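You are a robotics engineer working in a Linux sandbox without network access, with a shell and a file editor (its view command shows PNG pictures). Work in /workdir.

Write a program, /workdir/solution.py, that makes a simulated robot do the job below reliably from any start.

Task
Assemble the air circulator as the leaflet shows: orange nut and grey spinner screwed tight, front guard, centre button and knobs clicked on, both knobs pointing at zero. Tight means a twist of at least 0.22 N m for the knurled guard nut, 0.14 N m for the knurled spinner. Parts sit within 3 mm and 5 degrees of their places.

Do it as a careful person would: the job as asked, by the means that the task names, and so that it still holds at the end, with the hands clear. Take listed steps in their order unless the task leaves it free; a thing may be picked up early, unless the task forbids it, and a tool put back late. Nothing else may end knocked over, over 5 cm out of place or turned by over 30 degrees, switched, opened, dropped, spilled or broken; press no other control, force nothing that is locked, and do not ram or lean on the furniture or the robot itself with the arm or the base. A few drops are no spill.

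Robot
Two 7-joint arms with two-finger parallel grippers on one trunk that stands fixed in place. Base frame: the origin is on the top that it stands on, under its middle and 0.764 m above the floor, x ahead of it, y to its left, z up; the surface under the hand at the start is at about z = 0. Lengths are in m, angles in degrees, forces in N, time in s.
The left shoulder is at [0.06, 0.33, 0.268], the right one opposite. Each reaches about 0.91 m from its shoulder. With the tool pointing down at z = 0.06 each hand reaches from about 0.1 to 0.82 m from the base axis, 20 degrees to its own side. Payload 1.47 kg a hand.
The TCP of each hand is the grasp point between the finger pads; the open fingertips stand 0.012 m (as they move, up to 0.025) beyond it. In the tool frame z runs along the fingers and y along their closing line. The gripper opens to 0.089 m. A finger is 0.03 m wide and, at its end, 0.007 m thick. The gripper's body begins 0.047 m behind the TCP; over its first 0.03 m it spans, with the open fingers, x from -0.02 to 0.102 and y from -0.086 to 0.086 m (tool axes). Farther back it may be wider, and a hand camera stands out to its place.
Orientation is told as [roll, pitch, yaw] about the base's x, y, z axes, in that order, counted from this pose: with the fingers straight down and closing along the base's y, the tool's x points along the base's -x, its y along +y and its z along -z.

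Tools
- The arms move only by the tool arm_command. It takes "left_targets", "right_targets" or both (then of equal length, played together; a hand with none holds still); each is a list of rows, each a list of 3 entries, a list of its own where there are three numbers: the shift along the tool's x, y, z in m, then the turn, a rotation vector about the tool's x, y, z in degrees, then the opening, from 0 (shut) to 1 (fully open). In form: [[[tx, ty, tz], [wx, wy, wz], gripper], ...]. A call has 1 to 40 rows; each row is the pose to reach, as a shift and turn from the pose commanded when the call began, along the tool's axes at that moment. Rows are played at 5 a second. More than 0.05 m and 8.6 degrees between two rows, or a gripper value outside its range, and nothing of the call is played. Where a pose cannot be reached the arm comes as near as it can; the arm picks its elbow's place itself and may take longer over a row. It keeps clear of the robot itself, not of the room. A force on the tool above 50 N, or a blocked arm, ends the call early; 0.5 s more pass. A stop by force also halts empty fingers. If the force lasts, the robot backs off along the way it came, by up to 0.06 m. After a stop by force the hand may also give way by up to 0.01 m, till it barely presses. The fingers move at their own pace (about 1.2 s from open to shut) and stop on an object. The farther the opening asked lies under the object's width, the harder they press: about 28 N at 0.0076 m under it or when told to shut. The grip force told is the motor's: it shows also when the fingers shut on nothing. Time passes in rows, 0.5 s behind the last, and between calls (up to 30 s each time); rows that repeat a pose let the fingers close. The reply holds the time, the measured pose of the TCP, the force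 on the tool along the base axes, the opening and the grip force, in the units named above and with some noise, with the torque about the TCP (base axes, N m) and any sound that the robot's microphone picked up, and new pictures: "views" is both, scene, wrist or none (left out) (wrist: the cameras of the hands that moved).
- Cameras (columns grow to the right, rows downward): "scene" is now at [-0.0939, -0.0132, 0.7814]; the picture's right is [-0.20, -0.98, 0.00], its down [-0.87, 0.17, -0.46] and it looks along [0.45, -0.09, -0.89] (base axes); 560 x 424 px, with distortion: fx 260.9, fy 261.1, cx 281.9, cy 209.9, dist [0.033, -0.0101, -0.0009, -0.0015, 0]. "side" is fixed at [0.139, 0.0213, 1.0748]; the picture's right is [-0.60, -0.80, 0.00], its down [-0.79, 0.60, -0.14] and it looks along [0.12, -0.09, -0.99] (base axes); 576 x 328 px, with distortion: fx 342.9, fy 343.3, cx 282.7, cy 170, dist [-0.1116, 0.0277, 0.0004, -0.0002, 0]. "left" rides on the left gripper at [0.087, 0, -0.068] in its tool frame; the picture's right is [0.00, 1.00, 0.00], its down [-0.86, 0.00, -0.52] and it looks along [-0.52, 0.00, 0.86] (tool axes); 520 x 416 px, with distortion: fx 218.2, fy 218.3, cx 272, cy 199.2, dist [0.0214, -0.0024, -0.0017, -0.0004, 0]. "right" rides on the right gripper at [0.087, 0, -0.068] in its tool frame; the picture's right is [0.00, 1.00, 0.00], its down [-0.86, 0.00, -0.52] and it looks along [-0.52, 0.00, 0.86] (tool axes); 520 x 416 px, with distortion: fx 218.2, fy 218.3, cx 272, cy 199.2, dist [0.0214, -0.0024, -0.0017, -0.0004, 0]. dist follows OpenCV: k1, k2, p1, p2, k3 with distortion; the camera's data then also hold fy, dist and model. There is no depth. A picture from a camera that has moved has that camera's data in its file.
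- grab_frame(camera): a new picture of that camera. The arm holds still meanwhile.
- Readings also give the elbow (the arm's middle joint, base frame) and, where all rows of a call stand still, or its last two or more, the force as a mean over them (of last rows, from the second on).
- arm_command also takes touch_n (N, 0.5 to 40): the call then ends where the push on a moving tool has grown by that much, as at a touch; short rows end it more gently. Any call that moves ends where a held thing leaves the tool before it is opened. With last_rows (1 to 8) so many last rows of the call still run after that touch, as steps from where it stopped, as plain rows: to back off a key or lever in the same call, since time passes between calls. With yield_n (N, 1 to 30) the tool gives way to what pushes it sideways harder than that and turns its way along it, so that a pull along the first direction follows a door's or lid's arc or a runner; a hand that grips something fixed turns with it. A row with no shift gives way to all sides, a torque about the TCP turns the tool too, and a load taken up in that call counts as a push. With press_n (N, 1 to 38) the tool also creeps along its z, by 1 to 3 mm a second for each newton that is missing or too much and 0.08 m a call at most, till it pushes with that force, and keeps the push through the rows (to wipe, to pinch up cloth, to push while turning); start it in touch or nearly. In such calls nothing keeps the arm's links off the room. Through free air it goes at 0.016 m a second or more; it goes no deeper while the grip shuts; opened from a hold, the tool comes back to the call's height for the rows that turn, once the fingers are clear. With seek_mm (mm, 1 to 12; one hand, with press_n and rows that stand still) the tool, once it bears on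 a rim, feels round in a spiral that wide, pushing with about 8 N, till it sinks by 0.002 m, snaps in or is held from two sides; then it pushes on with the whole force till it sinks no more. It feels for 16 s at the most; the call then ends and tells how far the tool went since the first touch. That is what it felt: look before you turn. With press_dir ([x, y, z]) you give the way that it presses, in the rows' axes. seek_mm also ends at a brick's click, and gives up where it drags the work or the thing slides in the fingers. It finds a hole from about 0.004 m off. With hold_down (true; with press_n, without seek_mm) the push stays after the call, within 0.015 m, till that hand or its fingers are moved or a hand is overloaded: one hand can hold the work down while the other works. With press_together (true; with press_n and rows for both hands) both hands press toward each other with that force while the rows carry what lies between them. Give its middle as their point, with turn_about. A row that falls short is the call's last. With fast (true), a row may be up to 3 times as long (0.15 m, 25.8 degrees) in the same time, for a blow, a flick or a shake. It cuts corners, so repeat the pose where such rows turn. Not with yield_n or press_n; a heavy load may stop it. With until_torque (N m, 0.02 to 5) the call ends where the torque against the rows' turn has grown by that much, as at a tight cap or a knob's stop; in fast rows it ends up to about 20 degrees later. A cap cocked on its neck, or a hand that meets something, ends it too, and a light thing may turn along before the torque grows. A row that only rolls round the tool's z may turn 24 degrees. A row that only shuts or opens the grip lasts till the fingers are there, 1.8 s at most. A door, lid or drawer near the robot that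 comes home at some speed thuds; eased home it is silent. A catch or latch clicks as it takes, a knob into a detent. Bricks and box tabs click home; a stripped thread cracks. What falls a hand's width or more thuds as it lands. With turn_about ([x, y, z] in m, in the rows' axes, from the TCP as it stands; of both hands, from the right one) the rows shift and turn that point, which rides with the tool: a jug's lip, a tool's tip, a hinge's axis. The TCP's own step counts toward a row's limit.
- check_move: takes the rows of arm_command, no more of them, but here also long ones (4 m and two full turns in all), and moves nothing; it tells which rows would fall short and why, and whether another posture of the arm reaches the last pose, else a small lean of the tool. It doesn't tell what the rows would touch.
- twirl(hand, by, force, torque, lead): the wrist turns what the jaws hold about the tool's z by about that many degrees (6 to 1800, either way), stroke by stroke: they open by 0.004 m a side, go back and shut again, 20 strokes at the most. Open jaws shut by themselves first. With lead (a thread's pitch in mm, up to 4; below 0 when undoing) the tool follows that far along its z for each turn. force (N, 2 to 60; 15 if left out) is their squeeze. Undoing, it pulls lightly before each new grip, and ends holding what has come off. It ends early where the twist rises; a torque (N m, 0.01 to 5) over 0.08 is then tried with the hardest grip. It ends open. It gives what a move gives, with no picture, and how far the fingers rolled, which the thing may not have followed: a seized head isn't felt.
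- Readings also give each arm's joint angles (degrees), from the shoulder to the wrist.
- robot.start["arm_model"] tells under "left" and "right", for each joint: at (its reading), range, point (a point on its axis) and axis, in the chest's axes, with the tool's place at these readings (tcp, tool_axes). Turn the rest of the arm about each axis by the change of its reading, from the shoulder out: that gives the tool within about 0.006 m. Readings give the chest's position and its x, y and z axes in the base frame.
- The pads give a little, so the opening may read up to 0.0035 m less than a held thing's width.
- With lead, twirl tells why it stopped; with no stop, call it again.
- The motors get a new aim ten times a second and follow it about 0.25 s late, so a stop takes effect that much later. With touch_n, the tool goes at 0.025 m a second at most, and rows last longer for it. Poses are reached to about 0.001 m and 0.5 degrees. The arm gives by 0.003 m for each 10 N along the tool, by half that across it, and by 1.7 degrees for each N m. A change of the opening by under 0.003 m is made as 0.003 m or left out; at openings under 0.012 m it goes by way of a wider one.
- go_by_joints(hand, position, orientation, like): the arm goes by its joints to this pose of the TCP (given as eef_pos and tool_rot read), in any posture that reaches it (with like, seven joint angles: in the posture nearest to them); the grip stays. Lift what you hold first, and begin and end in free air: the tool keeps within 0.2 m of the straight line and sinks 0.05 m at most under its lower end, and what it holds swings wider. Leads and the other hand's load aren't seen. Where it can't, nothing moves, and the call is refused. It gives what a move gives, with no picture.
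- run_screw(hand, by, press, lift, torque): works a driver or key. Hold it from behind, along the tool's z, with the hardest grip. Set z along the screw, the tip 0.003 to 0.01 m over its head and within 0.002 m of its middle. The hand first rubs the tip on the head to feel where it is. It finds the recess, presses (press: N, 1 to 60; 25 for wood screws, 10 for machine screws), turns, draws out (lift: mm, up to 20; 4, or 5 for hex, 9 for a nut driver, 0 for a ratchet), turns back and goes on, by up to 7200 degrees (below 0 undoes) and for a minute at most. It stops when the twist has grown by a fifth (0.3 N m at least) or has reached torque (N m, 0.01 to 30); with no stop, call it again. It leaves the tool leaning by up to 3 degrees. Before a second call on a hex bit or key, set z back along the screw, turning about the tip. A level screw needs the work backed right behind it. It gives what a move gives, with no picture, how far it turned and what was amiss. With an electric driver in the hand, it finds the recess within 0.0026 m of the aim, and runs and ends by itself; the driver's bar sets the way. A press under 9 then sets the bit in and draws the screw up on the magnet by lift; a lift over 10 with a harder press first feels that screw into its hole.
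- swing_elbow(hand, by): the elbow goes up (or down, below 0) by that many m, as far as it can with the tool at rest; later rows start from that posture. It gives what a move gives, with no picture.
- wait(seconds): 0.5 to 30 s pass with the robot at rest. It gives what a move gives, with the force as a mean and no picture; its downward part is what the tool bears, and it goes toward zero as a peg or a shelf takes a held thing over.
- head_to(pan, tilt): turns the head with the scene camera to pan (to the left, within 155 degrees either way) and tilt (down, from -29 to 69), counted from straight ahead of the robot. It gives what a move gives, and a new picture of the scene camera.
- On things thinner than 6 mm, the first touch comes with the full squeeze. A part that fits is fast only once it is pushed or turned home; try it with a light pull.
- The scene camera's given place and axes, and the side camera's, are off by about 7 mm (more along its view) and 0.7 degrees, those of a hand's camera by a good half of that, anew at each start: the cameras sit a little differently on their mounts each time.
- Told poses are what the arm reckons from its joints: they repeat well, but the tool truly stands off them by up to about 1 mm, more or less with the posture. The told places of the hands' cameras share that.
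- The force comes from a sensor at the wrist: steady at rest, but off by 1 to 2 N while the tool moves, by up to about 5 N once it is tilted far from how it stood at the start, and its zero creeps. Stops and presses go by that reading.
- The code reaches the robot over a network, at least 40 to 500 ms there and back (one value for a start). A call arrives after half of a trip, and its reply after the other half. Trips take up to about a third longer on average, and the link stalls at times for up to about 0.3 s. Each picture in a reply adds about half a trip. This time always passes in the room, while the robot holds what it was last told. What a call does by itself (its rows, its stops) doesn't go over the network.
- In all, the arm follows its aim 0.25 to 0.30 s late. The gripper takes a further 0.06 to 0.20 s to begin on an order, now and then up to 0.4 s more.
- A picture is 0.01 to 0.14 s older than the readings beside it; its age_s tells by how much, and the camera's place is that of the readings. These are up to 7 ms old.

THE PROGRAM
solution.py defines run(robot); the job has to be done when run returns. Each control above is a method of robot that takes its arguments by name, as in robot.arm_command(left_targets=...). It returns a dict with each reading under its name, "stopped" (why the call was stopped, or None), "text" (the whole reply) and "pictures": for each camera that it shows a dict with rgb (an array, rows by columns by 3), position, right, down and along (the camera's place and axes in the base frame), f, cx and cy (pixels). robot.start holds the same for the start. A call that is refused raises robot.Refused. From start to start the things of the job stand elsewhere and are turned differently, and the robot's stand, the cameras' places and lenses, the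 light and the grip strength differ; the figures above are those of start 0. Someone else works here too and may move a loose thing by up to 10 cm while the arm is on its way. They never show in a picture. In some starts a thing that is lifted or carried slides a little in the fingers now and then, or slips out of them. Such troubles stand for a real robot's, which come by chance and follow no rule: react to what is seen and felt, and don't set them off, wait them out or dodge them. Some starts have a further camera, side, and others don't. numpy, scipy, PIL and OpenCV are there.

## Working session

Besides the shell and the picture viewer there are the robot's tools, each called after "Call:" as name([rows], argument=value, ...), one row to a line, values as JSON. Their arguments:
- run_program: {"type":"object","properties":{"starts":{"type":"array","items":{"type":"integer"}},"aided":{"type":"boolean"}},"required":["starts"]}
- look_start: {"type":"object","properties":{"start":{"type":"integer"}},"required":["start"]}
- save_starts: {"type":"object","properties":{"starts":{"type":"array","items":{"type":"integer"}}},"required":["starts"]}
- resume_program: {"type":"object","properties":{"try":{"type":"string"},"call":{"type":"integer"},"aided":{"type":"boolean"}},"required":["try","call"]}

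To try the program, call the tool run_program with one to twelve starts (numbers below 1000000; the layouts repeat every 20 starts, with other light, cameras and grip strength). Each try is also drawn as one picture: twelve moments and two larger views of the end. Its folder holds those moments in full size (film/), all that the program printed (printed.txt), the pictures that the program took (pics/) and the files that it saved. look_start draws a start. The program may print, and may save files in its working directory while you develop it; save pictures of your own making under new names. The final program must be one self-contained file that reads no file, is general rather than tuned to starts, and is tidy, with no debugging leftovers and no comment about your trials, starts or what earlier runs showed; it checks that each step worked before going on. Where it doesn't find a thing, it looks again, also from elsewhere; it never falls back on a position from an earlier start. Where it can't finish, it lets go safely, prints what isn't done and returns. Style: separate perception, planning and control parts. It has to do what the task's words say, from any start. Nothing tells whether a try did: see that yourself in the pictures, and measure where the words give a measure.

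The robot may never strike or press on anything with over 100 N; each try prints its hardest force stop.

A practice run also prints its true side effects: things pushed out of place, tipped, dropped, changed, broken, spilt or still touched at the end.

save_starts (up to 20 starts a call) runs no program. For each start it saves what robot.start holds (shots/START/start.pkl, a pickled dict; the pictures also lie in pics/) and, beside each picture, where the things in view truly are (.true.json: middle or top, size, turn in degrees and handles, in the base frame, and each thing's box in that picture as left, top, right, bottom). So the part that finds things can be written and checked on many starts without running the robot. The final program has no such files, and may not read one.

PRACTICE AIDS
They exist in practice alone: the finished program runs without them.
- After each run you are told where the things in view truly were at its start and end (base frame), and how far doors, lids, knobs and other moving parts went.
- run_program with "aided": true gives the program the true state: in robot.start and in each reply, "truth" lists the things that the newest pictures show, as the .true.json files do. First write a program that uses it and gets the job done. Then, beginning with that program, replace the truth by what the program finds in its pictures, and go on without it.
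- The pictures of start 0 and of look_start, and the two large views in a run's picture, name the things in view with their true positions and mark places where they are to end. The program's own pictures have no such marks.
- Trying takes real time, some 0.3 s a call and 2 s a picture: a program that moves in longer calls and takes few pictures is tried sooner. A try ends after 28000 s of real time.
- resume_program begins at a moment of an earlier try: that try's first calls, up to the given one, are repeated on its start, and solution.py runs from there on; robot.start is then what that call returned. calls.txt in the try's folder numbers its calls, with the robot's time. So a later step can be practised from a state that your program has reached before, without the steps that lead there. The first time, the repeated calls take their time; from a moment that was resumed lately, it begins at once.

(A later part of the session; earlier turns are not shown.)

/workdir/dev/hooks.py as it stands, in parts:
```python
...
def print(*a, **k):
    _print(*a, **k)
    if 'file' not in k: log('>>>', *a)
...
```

```bash
cd /workdir && cat src/50_hand.py src/52_workplace.py src/60_job.py
```

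```text
# ---------------------------------------------------------------------------------------------
# Control
# ---------------------------------------------------------------------------------------------

class Trouble(Exception):
    """A step did not work out."""


class Hand:
    """One arm with its gripper and its camera."""

    def __init__(self, robot, arm):
        self.robot, self.arm, self.side = robot, arm, arm.side
        self.reading = robot.start
        self.opening = FULL_OPENING     # as commanded
        self.grip = None                # how it holds what it holds
        self.mount = np.zeros(6)        # correction of the camera's place
        self.wood = None
        self.sounds = ""
        self.loaded = False

    def read(self, name):
        return np.array(self.reading[f"{self.side}_{name}"])

    @property
    def position(self):
        return self.read("eef_pos")

    @property
    def axes(self):
        return Rotation.from_euler("xyz", self.read("tool_rot"), degrees=True).as_matrix() @ FINGERS_DOWN

    @property
    def pose(self):
        camera_side = self.axes[:, 0]
        return Pose(self.position, bearing(camera_side), float(np.degrees(np.arcsin(-camera_side[2]))))

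    @property
    def gap(self):
        return float(self.read("finger_gap"))

    def call(self, tool, may_stop=False, **arguments):
        """Uses one of the robot's tools; tells whether it stopped early, where it may."""
        self.reading = getattr(self.robot, tool)(**arguments)
        self.sounds += " ".join(line for line in self.reading["text"].splitlines() if line.startswith("heard"))
        stopped = self.reading["stopped"]
        if self.grip is not None and (self.gap < 0.5 * self.grip.part.width or "left the tool" in (stopped or "")):
            lost, self.grip = self.grip.part, None
            raise Trouble(f"the {lost.name} slipped out of the fingers")
        if stopped and not may_stop:
            raise Trouble(f"the {self.side} hand was stopped: {stopped}")
        return bool(stopped)

    def look(self):
        view = View(self.robot.grab_frame(camera=self.side)["pictures"][self.side], self.mount, self.wood)
        self.wood = view.wood
        for faces in finger_blocks(self.gap):
            view.hide(self.position + block_points(faces) @ self.axes.T)
        return view

    def rest(self, seconds=0.5):
        self.call("wait", seconds=seconds)

    def rows(self, goal, step):
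        shift = self.axes.T @ (goal.position - self.position)
        turn = Rotation.from_matrix(self.axes.T @ goal.axes).as_rotvec(degrees=True)
        count = int(np.ceil(max(np.linalg.norm(shift) / step, np.linalg.norm(turn) / 8.0, 1.0)))
        return [(share * shift, share * turn) for share in np.arange(1, count + 1) / count]

    def play(self, rows, **options):
        targets = [[list(map(float, shift)), list(map(float, turn)), self.opening / FULL_OPENING]
                   for shift, turn in rows]
        return self.call("arm_command", **{f"{self.side}_targets": targets}, **options)

    def stay(self, count=1, **options):
        return self.play([(np.zeros(3), np.zeros(3))] * count, **options)

    def open(self, opening):
        self.grip, self.opening = None, min(opening, FULL_OPENING)
        self.stay()

    def shut(self):
        self.opening = 0.0
        self.stay()

    def miss(self, goal):
        """How far the tool is from a pose; a degree counts as a millimetre."""
        turn = Rotation.from_matrix(self.axes.T @ goal.axes).magnitude()
        return max(np.linalg.norm(goal.position - self.position), 0.001 * np.degrees(turn))

    def move(self, goal, within=0.003, step=0.025):
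        """Goes straight to a pose, and corrects till it is there."""
        for _ in range(3):
            if self.miss(goal) <= within:
                return
            self.play(self.rows(goal, step)[:40])
        if self.miss(goal) > max(within, 0.004):
            raise Trouble(f"the {self.side} hand cannot get to where it is needed")

    def swing(self, goal):
        """Goes round the arm's base to a pose, by its joints, so that the elbow stays up."""
        for pose in self.arm.path(self.pose, goal, 0.15, 80.0):
            joints, reached = self.arm.solve([pose])
            orientation = Rotation.from_matrix(pose.axes @ FINGERS_DOWN).as_euler("xyz", degrees=True)
            if reached[0]:
                with suppress(self.robot.Refused):
                    self.call("go_by_joints", hand=self.side, position=pose.position.tolist(),
                              orientation=orientation.tolist(), like=joints[0].tolist())
                    continue
            for between in self.arm.path(self.pose, pose, 0.15, 40.0):
                self.play(self.rows(between, 0.04))

    def feel(self, goal, way=-UP, step=0.002):
        """Lines up with a pose, then goes slowly this way toward it; tells whether it touched something."""
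        shift, turn = self.rows(goal, 1.0)[-1]
        way = self.axes.T @ way
        left = np.linspace(shift @ way, 0.0, int(np.clip(shift @ way / step, 1, 40)) + 1)[1:]
        return self.play([(shift - distance * way, turn) for distance in left], touch_n=3.0, may_stop=True)

    def press(self, force):
        """Pushes straight down, giving way sideways."""
        self.stay(8, press_n=force, yield_n=1.0, press_dir=(-self.axes[2]).tolist(), may_stop=True)
        self.loaded = force > 1.0

    def ease(self):
        """Takes off the load of a push, so that the tool does not spring when it comes free."""
        if self.loaded:
            self.press(1.0)

    def press_till_click(self, forces, beyond=0):
        """Pushes harder and harder, then beyond that by some millimetres; tells whether it clicked."""
        self.sounds = ""
        for force in forces:
            if "snap" not in self.sounds:
                self.press(force)
        for _ in range(beyond):
            if "snap" not in self.sounds and not self.reading["stopped"]:
                self.play([(-0.001 * self.axes[2], np.zeros(3))] * 2, may_stop=True)
        self.ease()
        return "snap" in self.sounds

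    def twirl(self, angle, lead, torque):
        """Screws on by up to this angle, ending open; tells how far it went and whether the twist rose."""
        self.grip = None
        stopped = self.call("twirl", hand=self.side, by=angle, force=25.0, lead=lead, torque=torque, may_stop=True)
        self.opening = self.gap
        return abs(self.reading["fingers rolled"]), stopped

    def twist(self, readings=3):
        """The torque about the upright that the tool bears, as a mean."""
        torques = []
        for _ in range(readings):
            self.rest()
            torques.append(self.read("moment")[2])
        return float(np.mean(torques))


class Workplace:
    """Moves the hands clear of things, and keeps the scene up to date by looking."""

    def __init__(self, robot):
        self.robot = robot
        self.hands = [Hand(robot, Arm(robot.start, side)) for side in ("left", "right")]
        self.scene = Scene()
        self.planner = Planner([hand.arm for hand in self.hands], self.scene)

    def travel(self, hand, goal, carried=None):
        """Goes up, across and down to a pose."""
        height = 0.32
        if self.scene.stand is not None:
            height = self.planner.transit_height([hand.pose] + hand.arm.path(hand.pose, goal),
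                                                 hand_points(hand.opening, hand.grip), self.scene.solids(carried))
        hand.move(hand.pose.at(max(height, hand.position[2])), within=0.005, step=0.04)
        hand.swing(goal.at(max(height, goal.position[2])))
        hand.move(goal)

    def park(self, hand):
        if hand.miss(hand.arm.parking()) > 0.02:
            self.travel(hand, hand.arm.parking())

    def use(self, arm):
        """The hand of this arm, with the other one out of its way."""
        chosen, other = self.hands if self.hands[0].arm is arm else self.hands[::-1]
        self.park(other)
        return chosen

    def look_from(self, hand, point, roll):
        self.use(hand.arm)
        self.travel(hand, self.planner.viewpoint(hand.arm, point, roll))
        return hand.look()

    def overview(self):
        """Finds the board and the stand roughly, with the head."""
        for hand in self.hands:
            self.park(hand)
        for pan, tilt in ((0.0, 62.0), (-25.0, 58.0), (25.0, 58.0), (0.0, 48.0)):
            view = View(self.robot.head_to(pan=pan, tilt=tilt)["pictures"]["scene"])
            board = find_board([view])
            found = search([view], STAND, board, least=0.3) if board else []
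            if found:
                self.scene.board = replace(board, half=np.maximum(board.half, BOARD_HALF))
                self.scene.stand = replace(found[0], yaw=stand_bearing([view], found[0].position))
                return
        raise Trouble("the motor stand is nowhere to be seen")

    def calibrate(self, hand):
        """Finds how the hand's camera sits, from views of the stand from all sides."""
        views = []
        for roll, aside, z in ((-80, 0.08, 0.27), (-130, 0.0, 0.2), (-40, 0.0, 0.2),
                               (40, 0.0, 0.2), (130, 0.0, 0.2), (80, -0.08, 0.27)):
            middle = self.scene.stand.to_base(np.array([-0.03, 0.0, z]))
            views.append(self.look_from(hand, middle + aside * unit(hand.arm.azimuth(middle) + 90.0), roll))
            if len(views) == 1:
                for found in recognise(views[0], STAND, around(self.scene.stand.position, 0.12), height=0.004):
                    self.scene.stand = replace(found, position=at_height(found.position, BOARD_TOP))
        stand = fit(views, STAND.outlines, self.scene.stand, yaw=3.0, mount=hand.mount)
        if stand.quality < 0.55:
            hand.mount[:] = 0.0
            return False
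        self.scene.stand = stand
        return True

    def board_view(self, hand, ahead, aside, roll):
        point = self.scene.board.place.to_base(np.array([ahead, aside * np.sign(hand.arm.base[1]), 0.32]))
        return self.look_from(hand, point, wrap(self.scene.board.place.yaw + roll - hand.arm.azimuth(point)))

    def prepare(self):
        """Gets to know the cameras and the place of everything."""
        self.overview()
        views = []
        for hand in self.hands:
            if not any(self.calibrate(hand) for _ in range(3)):
                raise Trouble("the motor stand does not show clearly")
            views.append(self.board_view(hand, 0.05, 0.19, 0.0))
        board = find_board(views)
        if board is not None and np.allclose(board.half, BOARD_HALF, atol=0.03):
            self.scene.board = board
        self.identify(views)
        self.survey()

    def identify(self, views):
        """Gives the loose items whose places are not known those that show in these views."""
        for item in self.scene.loose():
            if item.place is None:
                taken = [other.place.position for other in self.scene.loose()
                         if other.part is item.part and other.place is not None]
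                found = [place for view in views for place in recognise(view, item.part, self.scene.board, 2)
                         if all(level_distance(place.position, other) > item.part.radius for other in taken)]
                item.place = max(found, key=lambda place: place.quality, default=None)
                if item.place is not None:
                    item.place = replace(item.place, yaw=self.scene.board.place.yaw)

    def survey(self):
        """Looks from more and more sides till every loose item is found."""
        for spot in ((0.05, 0.19, 0.0), (0.0, 0.27, 60.0), (0.0, 0.10, -60.0), (-0.04, 0.25, -70.0), (0.08, 0.08, 50.0)):
            for hand in sorted(self.hands, key=lambda hand: hand.miss(hand.arm.parking()), reverse=True):
                if any(item.place is None for item in self.scene.loose()):
                    self.identify([self.board_view(hand, *spot)])

    def locate(self, hand, item):
        """Measures where a loose item is, from where the hand stands; None where it does not show."""
        view, part = hand.look(), item.part
        place = fit([view], part.outlines, pull_in(view, part.outlines, item.place, 0.006))
        if place.quality < 0.6:
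            area = around(item.place.position, 0.13)
            place = min(recognise(view, part, area, 2), default=None,
                        key=lambda place: level_distance(place.position, item.place.position))
        if place is None:
            return None
        yaw = pointer_bearing(view, place.position) if part is KNOB else None
        return Place(at_height(place.position, item.place.position[2]), item.place.yaw if yaw is None else yaw,
                     quality=place.quality)

    def inspect_stand(self, hand):
        """Measures where the stand is, as this hand sees it from where it is; returns the view."""
        view, outlines = hand.look(), self.scene.stand_outlines()
        for radius in (0.004, 0.02, 0.11):
            stand = fit([view], outlines, pull_in(view, outlines, self.scene.stand, radius), yaw=3.0)
            if stand.quality > 0.45:
                self.scene.stand = replace(stand, position=at_height(stand.position, BOARD_TOP), tilt=0.0)
                return view
        raise Trouble("the motor stand does not show where it was")


# ---------------------------------------------------------------------------------------------
# The job
# ---------------------------------------------------------------------------------------------

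class Moved(Exception):
    """A thing is not where the plan had it."""


class Assembly:
    """Takes the parts from the board and fastens them on the stand, in the leaflet's order."""

    def __init__(self, robot):
        self.place = Workplace(robot)
        self.scene, self.planner = self.place.scene, self.place.planner

    def run(self):
        self.place.prepare()
        for index, item in enumerate(self.scene.items):
            if item.part is REAR_GUARD:
                for later in self.scene.items[index + 1:]:
                    self.persist(self.make_handy, later)
            self.persist(self.mount, item)

    def persist(self, step, item):
        """Does a step, and starts it afresh after a mishap."""
        for _ in range(8):
            if item.place is None:
                self.place.survey()
            if item.place is None:
                raise Trouble(f"the {item.part.name} is nowhere to be seen")
            try:
                return step(item)
            except Moved:
                print(f"The {item.part.name} has moved; planning again.")
            except Trouble as trouble:
                print(f"Trying again: {trouble}.")
                self.recover(item)
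        raise Trouble(f"the {item.part.name} could not be mounted")

    def recover(self, item):
        raise Trouble("no recovery")

    def make_handy(self, item):
        """Moves an item that lies awkwardly to a better spot; returns the plan to mount it."""
        for _ in range(3):
            plan = self.planner.mounting(item)
            if plan is not None and plan.cost < 2.5:
                break
            option = self.planner.relocation(item)
            if option is None or plan is not None and option[0] > plan.cost - 0.7:
                break
            _, move, spot = option
            self.put_down(self.take(item, move), item, spot, move.put_heading)
        return plan

    def take(self, item, plan):
        """Picks an item up; returns the hand that holds it."""
        hand, part, planned = self.place.use(plan.arm), item.part, item.place
        hand.open(part.opening)
        self.place.travel(hand, plan.grip.pose(planned.position, plan.pick_heading).backed(0.10))
        for looks in range(1, 7):
            before, item.place = item.place, self.place.locate(hand, item)
            if (item.place is None or level_distance(item.place.position, planned.position) > 0.008
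                    or abs(wrap(item.place.yaw - planned.yaw)) > 12.0):
                raise Moved
            pose = plan.grip.pose(item.place.position, plan.pick_heading)
            if looks > 1 and level_distance(item.place.position, before.position) < 0.0015:
                break
            hand.move(pose.backed(0.035))
        if hand.feel(pose, pose.axes[:, 2], step=0.004) and hand.miss(pose) > 0.002:
            raise Trouble(f"the fingers came down on something at the {part.name}")
        hand.shut()
        if abs(hand.gap - part.width) > 0.003:
            raise Trouble(f"the fingers did not close on the {part.name}")
        hand.grip = plan.grip.taken(hand.pose, item.place)
        hand.look()
        hand.move(hand.pose.shifted(0.012 * UP))
        hand.move(hand.pose.backed(0.05))
        hand.look()
        return hand

    def let_go(self, hand, part):
        hand.open(part.width + 0.016)
        hand.move(hand.pose.shifted(0.04 * UP), step=0.015)

    def put_down(self, hand, item, spot, heading):
        pose = hand.grip.pose(spot, heading)
        self.place.travel(hand, pose.shifted(0.015 * UP), item)
        hand.feel(pose.shifted(-0.003 * UP))
        item.place = replace(hand.grip.place(hand.pose), position=at_height(hand.grip.place(hand.pose).position, BOARD_TOP))
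        self.let_go(hand, item.part)

    def mount(self, item):
        part, plan = item.part, self.make_handy(item)
        if plan is None:
            raise Trouble(f"no hand can bring the {part.name} to the stand")
        hand = self.place.use(plan.arm)
        self.place.travel(hand, plan.grip.pose(self.scene.target(item, max(part.meets + 0.04, 0.16)), plan.put_heading))
        self.place.inspect_stand(hand)
        self.take(item, plan)
        heading = self.scene.stand.yaw - hand.grip.turn if part is KNOB else plan.put_heading
        self.place.travel(hand, hand.grip.pose(self.scene.target(item, part.meets + 0.014), heading), item)
        hand.look()
        self.put_on(hand, item, heading)
        if part.lead:
            self.screw(hand, item)
        elif part.click_top:
            self.click(hand, item)
        else:
            hand.ease()
            self.let_go(hand, part)
        item.mounted = True
        hand.move(hand.pose.at(max(hand.position[2], 0.2)))
        self.place.inspect_stand(hand)

    def put_on(self, hand, item, heading):
        """Lowers the held part till it rests on its place, feeling round for the way in."""
        part, grip = item.part, hand.grip

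        def height():
            return grip.place(hand.pose).position[2] - self.scene.stand.position[2]

        offsets = [np.zeros(3)] + [radius * unit(angle) for radius, count in ((0.002, 6), (0.004, 10))
                                   for angle in np.arange(count) * 360.0 / count]
        for offset in offsets:
            goal = grip.pose(self.scene.target(item, part.rests - 0.002) + offset, heading)
            hand.move(goal.at(hand.position[2] - 0.005))
            hand.feel(goal)
            if height() < part.rests + 0.0025 and not part.lead:
                return
            for _ in range(4):
                before = height()
                hand.press(3.0 if part.rim_grip else 7.0)
                if height() < part.rests + 0.0025:
                    return
                if before - height() < 0.0005:
                    break
            hand.ease()
            hand.move(hand.pose.shifted(0.010 * UP))
        raise Trouble(f"the {part.name} does not go onto its place")

    def click(self, hand, item):
        """Pushes a part home: first in the grip, then from above with the shut fingers."""
        part = item.part
        clicked = hand.press_till_click(np.arange(10.0, part.grip_push + 1.0, 7.0))
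        self.let_go(hand, part)
        if clicked:
            return
        push = self.planner.push(hand.arm, item, hand.pose.heading)
        if push is None:
            raise Trouble(f"the fingers cannot get at the {part.name} to push it")
        hand.shut()
        self.place.travel(hand, push.shifted(0.010 * UP))
        hand.feel(push.shifted(-0.005 * UP))
        clicked = hand.press_till_click((17.0, 24.0, 31.0, 38.0), beyond=3)
        hand.move(hand.pose.shifted(0.03 * UP))
        if not clicked:
            raise Trouble(f"the {part.name} did not click")

    def screw(self, hand, item):
        """Runs a nut down its thread, then tightens it by feel."""
        part, foot, turns = item.part, hand.grip.foot, 0.0
        hand.ease()
        axis = hand.position
        needed = 1000.0 * (part.rests - part.seat) / part.lead
        for _ in range(int(needed) + 5):
            rolled, tight = hand.twirl(360.0, part.lead, 0.07)
            turns += rolled / 360.0
            depth = max(part.rests - 0.001 * part.lead * turns, part.seat + 0.001)
            hand.move(Pose(at_height(axis, self.scene.stand.position[2] + depth - foot[2]), hand.pose.heading),
                      within=0.0005)
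            if tight:
                break
        if not tight or turns < needed - 2.5:
            raise Trouble(f"the {part.name} does not run down its thread")
        hand.move(Pose(hand.position, hand.arm.azimuth(hand.position) + 30.0))
        zero = hand.twist()
        hand.shut()
        hand.press(6.0)
        for _ in range(40):
            hand.play([(np.zeros(3), np.array([0.0, 0.0, 2.5]))] * 2)
            if hand.twist() - zero > part.twist:
                break
        else:
            raise Trouble(f"the {part.name} does not get tight")
        hand.ease()
        self.let_go(hand, part)


def run(robot):
    assembly = Assembly(robot)
    try:
        assembly.run()
    except Trouble as trouble:
        print(f"Stopped: {trouble}.")
    for hand in assembly.place.hands:
        assembly.place.park(hand)
```

```bash
cd /workdir && cat dev/hooks.py lg.sh dev/lib.py dev/v.py dev/ed.py; ls runs | tail -20
```

```text
# ---- development hooks ----
import pickle, sys, time, traceback
np.set_printoptions(precision=4, suppress=True, linewidth=220)
_LOG = open('log.txt', 'w'); _N = [0, 0]; _CUR = {}
def log(*a): print(*a, file=_LOG, flush=True)
_print = print
def print(*a, **k):
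    _print(*a, **k)
    if 'file' not in k: log('>>>', *a)
def _where():
    f = sys._getframe(2); names = []
    while f:
        n = f.f_code.co_name
        if n in ('take', 'put_down', 'put_on', 'click', 'screw', 'mount', 'calibrate', 'inspect_stand', 'locate', 'board_view', 'park', 'travel', 'let_go', 'recover', 'feel', 'press', 'ease', 'held_change', 'check', 'shift_stand', 'tighten', 'push_home', 'verify'): names.append(n)
        if 'item' in f.f_locals and hasattr(f.f_locals['item'], 'part') and 'item' not in _CUR: _CUR['item'] = f.f_locals['item']
        f = f.f_back
    it = _CUR.pop('item', None)
    return (it.part.name.split()[0] if it else '-'), '.'.join(names[::-1][-3:])
_call = Hand.call
def call(self, tool, may_stop=False, **kw):
    w = _where(); _N[0] += 1
    try: return _call(self, tool, may_stop, **kw)
    except self.robot.Refused as e:
        log('   REFUSED', tool, e); raise
    finally:
        r = self.reading; rows = kw.get(self.side + '_targets')
        extra = [l[:110] for l in r['text'].split('\n') if not l.startswith(('clock', 'left_', 'right_', 'chest', 'head pan', 'left joints', 'right joints', 'taken', 'truth', 'stops so far'))]
        p = self.pose
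        log(f"{r['clock']:6.1f} {self.side[0]} {w[0]}:{w[1]} {tool[:6]}{len(rows) if rows else ''}", kw.get('press_n', ''), p.position, f"h{p.heading:.1f} l{p.lean:.1f} F{self.read('contact_force').round(1)} Mz{self.read('moment')[2]} g{self.gap} q3 {self.read('joint angles')[2]:.0f}", *extra)
Hand.call = call
class _Spy:
    def __init__(s, robot): s.r = robot; s.last = None
    def __getattr__(s, k): return getattr(s.r, k)
    def grab_frame(s, **kw): s.last = s.r.grab_frame(**kw); return s.last
_look = Hand.look
def look(self):
    v = _look(self); w = _where(); _N[1] += 1
    d = dict(v.picture); d.update(hand=self.side, tcp=self.position, axes=self.axes, gap=self.gap, truth=self.robot.last.get('truth'), mount=self.mount.copy(),
                                  grip=None if self.grip is None else (self.grip.part.name, self.grip.lean, self.grip.foot, self.grip.turn), wood=v.wood)
    sc = _JOB[0].scene
    d['scene'] = dict(stand=(sc.stand.position, sc.stand.yaw), items=[(i.part.name, None if i.place is None else (i.place.position, i.place.yaw), i.mounted) for i in sc.items])
    name = f'{_N[1]:03d}_{w[0]}_{w[1].split(".")[-1]}.pkl'; pickle.dump(d, open(name, 'wb')); v.truth = d['truth']; _CUR['view'] = v
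    t = ''
    if self.grip is not None and d['truth']:
        T = _truth(v, self.grip.part, self.grip.place(self.pose).position)
        if T: t = f'held est-true {(self.grip.place(self.pose).position - T.position) * 1e3} tilt {T.tilt} yaw {wrap(self.grip.place(self.pose).yaw - T.yaw):.1f}'
    log('       look', name, t); return v
Hand.look = look
_KEY = {'stand': 'motor', 'knob': 'knob', 'rear guard': 'rear fan', 'guard nut': 'nut', 'rotor': 'rotor', 'spinner': 'spinner', 'front guard': 'front fan', 'centre button': 'button'}
def _truth(v, part, near):
    out = []
    for t in v.truth or []:
        if _KEY[part.name] in t['name']:
            y = t['yaw'] + 90; c = np.array(t['centre'])
            if part.name == 'stand': c = c + 0.038 * unit(y)
            if part.name == 'rotor': c = c + about_z(y) @ [0.0031, 0.0037, 0]
            out.append(Place(at_height(c, t['foot_top_z'][0]), y, t['tilt']))
    return min(out, key=lambda p: level_distance(p.position, near), default=None)
def _report(tag, part, p):
    if p is None: return log('       ', tag, 'NONE')
    T = _truth(_CUR['view'], part, p.position)
    log('       ', tag, p.position, f'yaw {p.yaw:.1f} q{p.quality:.2f}', f'err {((p.position - T.position) * 1e3).round(1)} {wrap(p.yaw - T.yaw):.1f} tilt {T.tilt}' if T else '')
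def _wrap(cls, name, after):
    f = getattr(cls, name)
    def g(self, *a, **k):
        r = f(self, *a, **k); after(self, r, *a); return r
    g.__name__ = name; setattr(cls, name, g)
_wrap(Workplace, 'locate', lambda s, r, hand, item, *a: _report('locate', item.part, r))
_wrap(Workplace, 'inspect_stand', lambda s, r, *a: _report('stand', STAND, s.scene.stand))
_wrap(Workplace, 'calibrate', lambda s, r, hand: (_report('calibrated', STAND, s.scene.stand), log('        mount', hand.mount, r)))
_wrap(Workplace, 'identify', lambda s, r, *a: log('        items', [(i.part.name[:5], None if i.place is None else (i.place.position[:2].round(3).tolist(), round(i.place.quality, 2))) for i in s.scene.loose()], s.scene.board))
def _plan(p): return None if p is None else f'{p.arm.side} lean {p.grip.lean} pick {p.pick_heading:.0f} put {p.put_heading:.0f} cost {p.cost:.1f}'
_wrap(Assembly, 'make_handy', lambda s, r, item: log('        PLAN', item.part.name, _plan(r)))
_wrap(Planner, 'relocation', lambda s, r, item: log('        RELOC', item.part.name, r and (round(r[0], 1), _plan(r[1]), r[2])))
_JOB = []
_init = Assembly.__init__
def init(self, robot): _JOB.append(self); _init(self, robot)
Assembly.__init__ = init
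_run = run
def run(robot):
    t0 = time.process_time(); t1 = time.time()
    try: _run(_Spy(robot))
    except Exception: log(traceback.format_exc()); raise
    finally: _print('cpu %.0f real %.0f calls %d looks %d' % (time.process_time() - t0, time.time() - t1, *_N))
# usage: lg.sh START [pattern] ; latest log of that start
D=$(ls -d runs/*_start$1 | sort | tail -1); echo $D
if [ -n "$2" ]; then grep -nE "$2" $D/log.txt | cut -c1-${3:-200}; else cut -c1-200 $D/log.txt; fi
import pickle,glob,sys,time,json,os
for _f in sorted(glob.glob('/workdir/src/*.py')): exec(compile(open(_f).read(),_f,'exec'))
sys.path.insert(0,'/workdir/dev'); from crop import grid as tile
np.set_printoptions(precision=2,suppress=True,linewidth=200)
def load(f,mount=np.zeros(6)):
    d=pickle.load(open(f,'rb')); v=View(d,mount); v.d=d
    if d.get('hand'):
        for b in finger_blocks(d['gap']): v.hide(d['tcp']+block_points(b)@d['axes'].T)
    return v
KEY={'stand':'motor','knob':'knob','rear guard':'rear fan','guard nut':'nut','rotor':'rotor','spinner':'spinner','front guard':'front fan','centre button':'button'}
def truths(v,part):
    out=[]
    for t in v.d['truth']:
        if KEY[part.name] in t['name']:
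            y=t['yaw']+90; c=np.array(t['centre'])
            if part.name=='stand': c=c+0.038*unit(y)
            if part.name=='rotor': c=c+about_z(y)@[0.0031,0.0037,0]
            out.append(Place(at_height(c,t['foot_top_z'][0]),y))
    return sorted(out,key=lambda p:np.linalg.norm(p.position-v.d['tcp']))
def show(v,outs,place,scale=3,pad=12,size=380):
    im=cv2.resize(np.ascontiguousarray((v.picture['rgb']*(0.5+0.5*v.clear[...,None])).astype(np.uint8)[:,:,::-1]),None,fx=scale,fy=scale,interpolation=cv2.INTER_CUBIC); allp=[]
    for o in outs:
        _,px,_=contour(v,o,place); allp.append(px); e=trace(v,o,place,1.5)
        for u in (px+.5)*scale-.5: cv2.circle(im,tuple(np.round(u).astype(int)),2,(0,0,255),-1)
        for u in (e[1]+.5)*scale-.5: cv2.circle(im,tuple(np.round(u).astype(int)),2,(0,255,0),-1)
    a=np.vstack(allp); c=(a.max(0)+a.min(0))/2*scale; h=((a.max(0)-a.min(0)).max()/2+pad)*scale
    s=size/(2*h); return cv2.warpAffine(im,np.array([[s,0,size/2-s*c[0]],[0,s,size/2-s*c[1]]]),(size,size))
ALL=(STAND,KNOB,REAR_GUARD,NUT,ROTOR,SPINNER,FRONT_GUARD,BUTTON)
exec(open('dev/lib.py').read())
# usage: v.py rundir pattern... : tiles of the saved looks
d=sys.argv[1]; ims=[]
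for pat in sys.argv[2:]:
    for f in sorted(glob.glob(f'{d}/{pat}*.pkl')):
        im=np.ascontiguousarray(pickle.load(open(f,'rb'))['rgb'][:,:,::-1]); cv2.putText(im,os.path.basename(f)[:-4],(3,14),0,0.5,(0,255,255),1); ims.append(im)
tile(ims,min(3,len(ims)),'v/a.png')
def sub(p,*pairs):
    p='/workdir/src/'+p if '/' not in p else p
    s=open(p).read()
    for a,b in pairs:
        assert a in s,(p,a); s=s.replace(a,b)
    open(p,'w').write(s)
def cut(p,start,end,new):
    p='/workdir/src/'+p if '/' not in p else p
    s=open(p).read(); a=s.index(start); b=s.index(end,a+1) if end else len(s); open(p,'w').write(s[:a]+new+s[b:])
022_start5
023_start5
024_start5
025_start5
026_start12
027_start20
027_start23
028_start20
028_start26
028_start28
028_start31
028_start36
028_start38
028_start42
028_start50
029_start21
030_start22
030_start30
030_start41
030_start46
```

```bash
cd /workdir && ls runs/030_start41 | head -100 | tr '\n' ' '; echo; sh lg.sh 41 'look|locate|stand|PLAN|RELOC|>>>|calib|mount' 170 | grep -v 'mount.travel\|mount.put\|mount.screw\|mount.take\|mount.click\|mount.let\|:mount ' | head -150
```

```text
001_-_calibrate.pkl 002_-_calibrate.pkl 003_-_calibrate.pkl 004_-_calibrate.pkl 005_-_calibrate.pkl 006_-_calibrate.pkl 007_-_board_view.pkl 008_-_calibrate.pkl 009_-_calibrate.pkl 010_-_calibrate.pkl 011_-_calibrate.pkl 012_-_calibrate.pkl 013_-_calibrate.pkl 014_-_board_view.pkl 015_knob_locate.pkl 016_knob_locate.pkl 017_knob_take.pkl 018_knob_take.pkl 019_knob_inspect_stand.pkl 020_knob_locate.pkl 021_knob_locate.pkl 022_knob_take.pkl 023_knob_take.pkl 024_knob_mount.pkl 025_knob_inspect_stand.pkl 026_knob_inspect_stand.pkl 027_knob_locate.pkl 028_knob_locate.pkl 029_knob_take.pkl 030_knob_take.pkl 031_knob_mount.pkl 032_knob_inspect_stand.pkl 033_rear_inspect_stand.pkl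 034_rear_locate.pkl 035_rear_locate.pkl 036_rear_take.pkl 037_rear_take.pkl 038_rear_mount.pkl 039_rear_inspect_stand.pkl 040_guard_inspect_stand.pkl 041_guard_locate.pkl 042_guard_locate.pkl 043_guard_take.pkl 044_guard_take.pkl 045_guard_mount.pkl 046_guard_inspect_stand.pkl 047_rotor_inspect_stand.pkl 048_rotor_locate.pkl 049_rotor_locate.pkl 050_rotor_take.pkl 051_rotor_take.pkl 052_rotor_mount.pkl 053_rotor_inspect_stand.pkl 054_spinner_inspect_stand.pkl 055_spinner_locate.pkl 056_spinner_locate.pkl 057_spinner_take.pkl 058_spinner_take.pkl 059_spinner_mount.pkl 060_spinner_inspect_stand.pkl 061_front_inspect_stand.pkl 062_front_locate.pkl 063_front_locate.pkl 064_front_take.pkl 065_front_take.pkl 066_front_mount.pkl 067_front_inspect_stand.pkl 068_centre_inspect_stand.pkl 069_centre_locate.pkl 070_centre_locate.pkl 071_centre_take.pkl 072_centre_take.pkl 073_centre_mount.pkl 074_centre_inspect_stand.pkl calls.txt film film.png log.txt pics printed.txt solution.py 
runs/030_start41
12:  20.8 l -:calibrate.travel go_by_  [0.2402 0.6451 0.3989] h47.2 l0.5 F[-0.1 -0.2  0. ] Mz-0.01 g0.0887 q3 2
13:  22.8 l -:calibrate.travel go_by_  [0.334  0.5727 0.3774] h14.9 l0.0 F[-0.2  0.1 -0.2] Mz0.0 g0.0887 q3 -1
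14:  24.0 l -:calibrate.travel go_by_  [0.4011 0.4683 0.357 ] h-18.0 l0.3 F[-0.8 -0.2  0.2] Mz0.0 g0.0887 q3 -1
15:  25.2 l -:calibrate.travel go_by_  [0.4301 0.3486 0.3352] h-50.4 l0.1 F[-0.4 -0.2  0.5] Mz-0.01 g0.0887 q3 -0
16:  26.5 l -:calibrate.travel go_by_  [0.4178 0.2239 0.3148] h-83.1 l0.1 F[-0.4 -0.4  0.2] Mz-0.01 g0.0887 q3 0
17:  28.5 l -:calibrate.travel go_by_  [0.3656 0.1109 0.2943] h-115.5 l0.1 F[-0.2 -0.4  0. ] Mz0.0 g0.0887 q3 0
18:  29.3 l -:calibrate.travel arm_co1  [0.3663 0.1096 0.2782] h-115.5 l0.1 F[-0.3 -0.4  0. ] Mz-0.01 g0.0887 q3 1
19:       look 001_-_calibrate.pkl 
20:  31.3 l -:calibrate.travel go_by_  [0.3143 0.047  0.2085] h-178.0 l-0.0 F[-0.5 -0.2  0.1] Mz0.0 g0.0887 q3 0
21:       look 002_-_calibrate.pkl 
22:  33.2 l -:calibrate.travel go_by_  [0.3143 0.047  0.208 ] h-133.1 l-0.0 F[ 0.  -0.2  0. ] Mz-0.01 g0.0887 q3 2
23:  34.9 l -:calibrate.travel go_by_  [0.3141 0.0468 0.2085] h-88.0 l0.1 F[-0.4 -0.1 -0.2] Mz0.0 g0.0887 q3 0
24:       look 003_-_calibrate.pkl 
25:  37.4 l -:calibrate.travel go_by_  [0.3145 0.047  0.2086] h-7.8 l0.1 F[-0.1  0.   0.1] Mz-0.01 g0.0887 q3 3
26:       look 004_-_calibrate.pkl 
27:  39.3 l -:calibrate.travel go_by_  [0.3145 0.047  0.2084] h37.4 l-0.0 F[-0.2  0.   0. ] Mz0.0 g0.0887 q3 -0
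28:  41.0 l -:calibrate.travel go_by_  [0.3141 0.0466 0.2087] h82.1 l0.1 F[-0.2 -0.2 -0.2] Mz-0.01 g0.0887 q3 3
29:       look 005_-_calibrate.pkl 
30:  43.0 l -:calibrate.travel go_by_  [ 0.2541 -0.0067  0.2787] h19.8 l-0.1 F[-0.3 -0.4 -0.4] Mz0.0 g0.0887 q3 -1
31:       look 006_-_calibrate.pkl 
32:        calibrated [0.3485 0.0511 0.009 ] yaw -0.4 q0.76 err [0.5 1.1 0. ] -0.4 tilt 0
33:        mount [ 0.0009  0.0011  0.0099  0.0009 -0.004  -0.0077] True
37:       look 007_-_board_view.pkl 
38:  49.1 l -:calibrate.park.travel go_by_  [0.3879 0.3512 0.3472] h16.6 l-0.1 F[-0.2 -0.2  0. ] Mz0.0 g0.0887 q3 -0
39:  50.3 l -:calibrate.park.travel go_by_  [0.3704 0.4604 0.3649] h32.8 l0.0 F[-0.1 -0.2 -0.2] Mz0.0 g0.0887 q3 -0
40:  52.3 l -:calibrate.park.travel go_by_  [0.3162 0.5593 0.3834] h48.5 l-0.1 F[-0.2 -0.2  0. ] Mz-0.01 g0.0887 q3 1
41:  53.5 l -:calibrate.park.travel go_by_  [0.2299 0.6375 0.4017] h64.2 l-0.1 F[-0.2 -0.2 -0.2] Mz0.0 g0.0887 q3 -2
42:  54.8 l -:calibrate.park.travel go_by_  [0.1223 0.684  0.4204] h79.8 l0.1 F[-0.3 -0.2  0. ] Mz-0.01 g0.0887 q3 -2
43:  56.6 r -:calibrate.travel go_by_  [ 0.2234 -0.665   0.4059] h-72.9 l0.1 F[0.3 0.  0. ] Mz-0.01 g0.0887 q3 2
44:  57.8 r -:calibrate.travel go_by_  [ 0.3184 -0.6139  0.3912] h-65.2 l0.1 F[0.3 0.3 0. ] Mz0.0 g0.0887 q3 -1
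45:  59.7 r -:calibrate.travel go_by_  [ 0.3981 -0.5373  0.3775] h-58.2 l0.2 F[0.2 0.2 0.3] Mz0.0 g0.0887 q3 -0
46:  61.6 r -:calibrate.travel go_by_  [ 0.454  -0.4377  0.3635] h-51.1 l0.2 F[ 0.5 -0.1 -0.2] Mz0.0 g0.0887 q3 -0
47:  62.8 r -:calibrate.travel go_by_  [ 0.4803 -0.3235  0.3501] h-43.5 l0.1 F[ 0.2  0.1 -0.2] Mz0.0 g0.0887 q3 0
48:  64.0 r -:calibrate.travel go_by_  [ 0.472  -0.2025  0.3359] h-36.1 l-0.1 F[ 0.2 -0.2  0.3] Mz0.01 g0.0887 q3 1
49:  65.2 r -:calibrate.travel go_by_  [ 0.4302 -0.0866  0.3218] h-28.9 l-0.1 F[ 0.9  0.2 -0.2] Mz-0.01 g0.0887 q3 1
50:  66.4 r -:calibrate.travel go_by_  [0.3548 0.0159 0.3079] h-21.8 l0.2 F[ 0.5  0.3 -0.3] Mz0.0 g0.0887 q3 10
51:  67.7 r -:calibrate.travel go_by_  [0.2515 0.0954 0.2941] h-14.3 l-0.2 F[0.4 0.1 0. ] Mz0.0 g0.0887 q3 19
52:  69.3 r -:calibrate.travel arm_co1  [0.2529 0.097  0.2791] h-14.4 l0.3 F[ 0.4  0.  -0.2] Mz-0.01 g0.0887 q3 19
53:       look 008_-_calibrate.pkl 
54:  71.4 r -:calibrate.travel go_by_  [0.3153 0.0457 0.2093] h-74.3 l-0.0 F[ 0.6  0.2 -0.2] Mz0.0 g0.0887 q3 16
55:       look 009_-_calibrate.pkl 
56:  73.2 r -:calibrate.travel go_by_  [0.315  0.0459 0.2095] h-29.2 l-0.0 F[ 0.5 -0.2 -0.1] Mz-0.01 g0.0887 q3 16
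57:  74.9 r -:calibrate.travel go_by_  [0.315  0.0459 0.2092] h16.0 l0.0 F[ 0.7  0.3 -0.3] Mz0.0 g0.0887 q3 16
58:       look 010_-_calibrate.pkl 
59:  77.5 r -:calibrate.travel go_by_  [0.3151 0.046  0.209 ] h95.8 l-0.0 F[ 0.4  0.2 -0.3] Mz0.0 g0.0887 q3 15
60:       look 011_-_calibrate.pkl 
61:  79.4 r -:calibrate.travel go_by_  [0.315  0.046  0.2088] h140.8 l-0.0 F[0.4 0.  0.1] Mz-0.01 g0.0887 q3 15
62:  81.1 r -:calibrate.travel go_by_  [0.3149 0.046  0.2094] h-174.0 l-0.0 F[0.6 0.  0. ] Mz0.0 g0.0887 q3 15
63:       look 012_-_calibrate.pkl 
64:  83.0 r -:calibrate.travel go_by_  [0.3812 0.0007 0.2793] h125.8 l-0.0 F[ 0.1  0.5 -0.3] Mz-0.01 g0.0887 q3 11
65:       look 013_-_calibrate.pkl 
66:        calibrated [0.3485 0.0495 0.009 ] yaw -0.1 q0.76 err [ 0.5 -0.5 -0. ] -0.1 tilt 0
67:        mount [-0.002   0.0009 -0.0035  0.0018 -0.0042 -0.009 ] True
70:       look 014_-_board_view.pkl 
72:        RELOC knob (np.float64(0.5), 'left lean 13.0 pick 350 put 300 cost 1.8', array([0.4175, 0.1975, 0.009 ]))
84:       look 015_knob_locate.pkl 
85:        locate [0.2432 0.3414 0.009 ] yaw -0.4 q1.00 err [-0.8  1.4 -0. ] -0.4 tilt 0
87:       look 016_knob_locate.pkl 
88:        locate [0.2432 0.341  0.009 ] yaw -1.4 q0.80 err [-0.8  1.  -0. ] -1.4 tilt 0
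91:       look 017_knob_take.pkl held est-true [-1.8247  0.6041 -0.    ] tilt 0 yaw -1.4
94:       look 018_knob_take.pkl held est-true [-2.0253  0.4011  0.4   ] tilt 0 yaw -1.3
102:        PLAN knob left lean 0.0 pick 270 put 321 cost 0.7
106:       look 019_knob_inspect_stand.pkl 
107:        stand [0.3475 0.0506 0.009 ] yaw -0.5 q0.87 err [-0.5  0.6  0. ] -0.5 tilt 0
112:       look 020_knob_locate.pkl 
113:        locate [0.4177 0.1977 0.009 ] yaw -50.0 q1.00 err [-0.3  1.7  0. ] 0.0 tilt 0
115:       look 021_knob_locate.pkl 
116:        locate [0.4172 0.198  0.009 ] yaw -50.7 q1.00 err [-0.8  2.   0. ] -0.7 tilt 0
119:       look 022_knob_take.pkl held est-true [0.0999 1.9801 0.    ] tilt 0 yaw -0.7
122:       look 023_knob_take.pkl held est-true [0.2999 2.1801 0.5   ] tilt 0 yaw -0.7
127:       look 024_knob_mount.pkl held est-true [-1.4848  1.3873 -0.3   ] tilt 1 yaw -1.4
145:       look 025_knob_inspect_stand.pkl 
146:        stand [0.347  0.0513 0.009 ] yaw -0.9 q0.77 err [-1.   0.3  0. ] -0.9 tilt 0
147:        PLAN knob right lean 13.0 pick 60 put 59 cost 1.8
148: 184.4 l knob:mount.park.travel arm_co3  [0.2363 0.0865 0.3051] h-40.4 l0.4 F[-0.1 -0.2 -0.1] Mz0.0 g0.0 q3 2
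149: 185.8 l knob:mount.park.travel go_by_  [0.3247 0.1666 0.3243] h-20.3 l0.5 F[-0.5 -0.4 -0.2] Mz0.01 g0.0 q3 0
150: 187.2 l knob:mount.park.travel go_by_  [0.3761 0.2782 0.3434] h-0.5 l0.4 F[-0.5 -0.1  0.1] Mz0.0 g0.0 q3 0
151: 188.4 l knob:mount.park.travel go_by_  [0.3818 0.4046 0.3625] h19.8 l0.4 F[-0.1 -0.3  0.2] Mz0.02 g0.0 q3 0
152: 189.8 l knob:mount.park.travel go_by_  [0.3379 0.5269 0.3816] h39.8 l0.4 F[-0.4 -0.4  0. ] Mz0.0 g0.0 q3 -1
153: 191.8 l knob:mount.park.travel go_by_  [0.2486 0.6248 0.401 ] h59.7 l-0.1 F[-0.3  0.1  0. ] Mz0.0 g0.0 q3 -2
154: 193.1 l knob:mount.park.travel go_by_  [0.1226 0.6839 0.421 ] h79.8 l-0.0 F[-0.5 -0.1  0.2] Mz0.01 g0.0 q3 -2
163:       look 026_knob_inspect_stand.pkl 
164:        stand [0.3481 0.0494 0.009 ] yaw -0.6 q0.73 err [ 0.1 -1.6  0. ] -0.6 tilt 0
169:       look 027_knob_locate.pkl 
170:        locate [ 0.2442 -0.2404  0.009 ] yaw 0.0 q1.00 err [ 0.2 -0.4 -0. ] 0.0 tilt 0
172:       look 028_knob_locate.pkl 
173:        locate [ 0.2442 -0.241   0.009 ] yaw -0.6 q1.00 err [ 0.2 -1.  -0. ] -0.6 tilt 0
176:       look 029_knob_take.pkl held est-true [-0.2466 -0.3353 -0.    ] tilt 0 yaw -0.6
179:       look 030_knob_take.pkl held est-true [-0.3466 -0.6353 -0.2   ] tilt 0 yaw -0.6
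185:       look 031_knob_mount.pkl held est-true [-0.2466 -0.2353  0.5   ] tilt 0 yaw -0.6
194:       look 032_knob_inspect_stand.pkl 
195:        stand [0.3476 0.0489 0.009 ] yaw -0.3 q0.69 err [-0.4 -1.1  0. ] -0.3 tilt 0
196:        PLAN guard nut left lean 0.0 pick 280 put 320 cost 1.6
197:        PLAN rotor left lean 7.0 pick 340 put 320 cost 1.1
198:        PLAN spinner left lean 0.0 pick 250 put 320 cost 0.1
199:        PLAN front guard right lean 0.0 pick 20 put 50 cost 0.0
200:        PLAN centre button right lean 0.0 pick 40 put 50 cost 0.0
201:        PLAN rear guard left lean 0.0 pick 350 put 300 cost 0.0
202: 243.7 r rear:mount.park.travel arm_co3  [0.2407 0.0184 0.3057] h60.3 l12.5 F[ 0.3 -0.1 -0.1] Mz-0.03 g0.0423 q3 10
203: 244.9 r rear:mount.park.travel go_by_  [ 0.3476 -0.0698  0.3226] h40.2 l10.8 F[ 0.4 -0.2 -0.1] Mz-0.02 g0.0423 q3 1
204: 246.1 r rear:mount.park.travel go_by_  [ 0.4165 -0.1879  0.3382] h20.3 l8.9 F[ 0.7  0.1 -0.3] Mz-0.02 g0.0423 q3 0
205: 247.3 r rear:mount.park.travel go_by_  [ 0.4386 -0.3217  0.3546] h-0.0 l7.3 F[-0.1 -0.8 -1.1] Mz-0.04 g0.0423 q3 -0
206: 249.3 r rear:mount.park.travel go_by_  [ 0.4144 -0.4503  0.3712] h-19.9 l5.2 F[ 0.4  0.2 -0.2] Mz-0.02 g0.0423 q3 -1
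207: 250.5 r rear:mount.park.travel go_by_  [ 0.3463 -0.5633  0.3873] h-40.0 l3.6 F[1.2 0.2 0.1] Mz-0.01 g0.0423 q3 0
208: 251.7 r rear:mount.park.travel go_by_  [ 0.2441 -0.644   0.4041] h-60.1 l1.7 F[ 0.4  0.1 -0.2] Mz-0.01 g0.0423 q3 -2
209: 252.9 r rear:mount.park.travel go_by_  [ 0.123  -0.6833  0.4199] h-80.1 l0.1 F[ 0.3 -0.2 -0.2] Mz-0.02 g0.0423 q3 -2
218:       look 033_rear_inspect_stand.pkl 
219:        stand [0.3486 0.0511 0.009 ] yaw -0.4 q0.83 err [0.6 1.1 0. ] -0.4 tilt 0
224:       look 034_rear_locate.pkl 
225:        locate [0.3991 0.3264 0.009 ] yaw 0.0 q0.93 err [0.1 1.4 0. ] 0.0 tilt 0
227:       look 035_rear_locate.pkl 
228:        locate [0.3986 0.3262 0.009 ] yaw 0.0 q0.96 err [-0.4  1.2  0. ] 0.0 tilt 0
231:       look 036_rear_take.pkl held est-true [1.7111 0.6614 0.0018] tilt 0 yaw -1.0
234:       look 037_rear_take.pkl held est-true [2.0111 0.8614 1.5018] tilt 0 yaw -1.0
239:       look 038_rear_mount.pkl held est-true [ 1.4295 -0.5954  3.7018] tilt 1 yaw -0.8
244:       look 039_rear_inspect_stand.pkl 
245:        stand [0.3475 0.0523 0.009 ] yaw 0.1 q0.81 err [-0.5  2.3  0. ] 0.1 tilt 0
246:        PLAN guard nut left lean 0.0 pick 280 put 320 cost 1.2
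249:       look 040_guard_inspect_stand.pkl 
250:        stand [0.3473 0.0527 0.009 ] yaw 0.3 q0.94 err [-0.7  2.7  0. ] 0.3 tilt 0
254:       look 041_guard_locate.pkl 
255:        locate [ 0.364  -0.0796  0.009 ] yaw 0.0 q0.88 err [0.  1.4 0. ] 159.0 tilt 0
257:       look 042_guard_locate.pkl 
258:        locate [ 0.3638 -0.0791  0.009 ] yaw 0.0 q0.69 err [-0.2  1.9  0. ] 159.0 tilt 0
261:       look 043_guard_take.pkl held est-true [0.14   1.9268 0.0001] tilt 0 yaw 159.0
264:       look 044_guard_take.pkl held est-true [-0.46    2.4268 -0.2999] tilt 0 yaw 159.0
268:       look 045_guard_mount.pkl held est-true [-0.6549  1.3131  0.3001] tilt 0 yaw 158.7
351:       look 046_guard_inspect_stand.pkl 
352:        stand [0.3468 0.0495 0.009 ] yaw -2.6 q0.68 err [-0.2  0.2  0. ] -1.6 tilt 0
353:        PLAN rotor left lean 7.0 pick 340 put 320 cost 1.1
355:       look 047_rotor_inspect_stand.pkl 
356:        stand [0.3471 0.0496 0.009 ] yaw -2.7 q0.76 err [0.1 0.3 0. ] -1.7 tilt 0
361:       look 048_rotor_locate.pkl 
362:        locate [0.2454 0.2166 0.009 ] yaw 0.0 q0.80 err [-0.7  0.9 -0. ] 0.0 tilt 0
364:       look 049_rotor_locate.pkl 
365:        locate [0.245  0.2162 0.009 ] yaw 0.0 q0.65 err [-1.1  0.5 -0. ] 0.0 tilt 0
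368:       look 050_rotor_take.pkl held est-true [-1.3116  0.0056 -0.    ] tilt 0 yaw 0.0
371:       look 051_rotor_take.pkl held est-true [-1.3116  0.5056  0.4   ] tilt 0 yaw 0.0
376:       look 052_rotor_mount.pkl held est-true [-0.9511  0.5341  0.5   ] tilt 0 yaw -0.5
381:       look 053_rotor_inspect_stand.pkl 
382:        stand [0.3468 0.0496 0.009 ] yaw -2.7 q0.67 err [-0.2  0.2  0. ] -1.7 tilt 0
383:        PLAN spinner left lean 0.0 pick 250 put 320 cost 0.1
385:       look 054_spinner_inspect_stand.pkl 
386:        stand [0.3469 0.0497 0.009 ] yaw -2.8 q0.72 err [-0.1  0.3  0. ] -1.8 tilt 0
391:       look 055_spinner_locate.pkl 
392:        locate [ 0.2494 -0.0732  0.009 ] yaw 0.0 q1.00 err [0.4 1.8 0. ] 0.0 tilt 0
394:       look 056_spinner_locate.pkl 
395:        locate [ 0.2491 -0.0726  0.009 ] yaw 0.0 q0.83 err [0.1 2.4 0. ] 0.0 tilt 0
398:       look 057_spinner_take.pkl held est-true [0.373  1.6864 0.    ] tilt 0 yaw 0.0
```

```bash
cd /workdir && export OMP_NUM_THREADS=1 && python dev/v.py runs/030_start41 022 024 036 038 043 045 050 052 057 059 064 066 071 073 074 && python -c "
import cv2; im=cv2.imread('v/a.png'); print(im.shape)"
```

```text
(2080, 1560, 3)
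```

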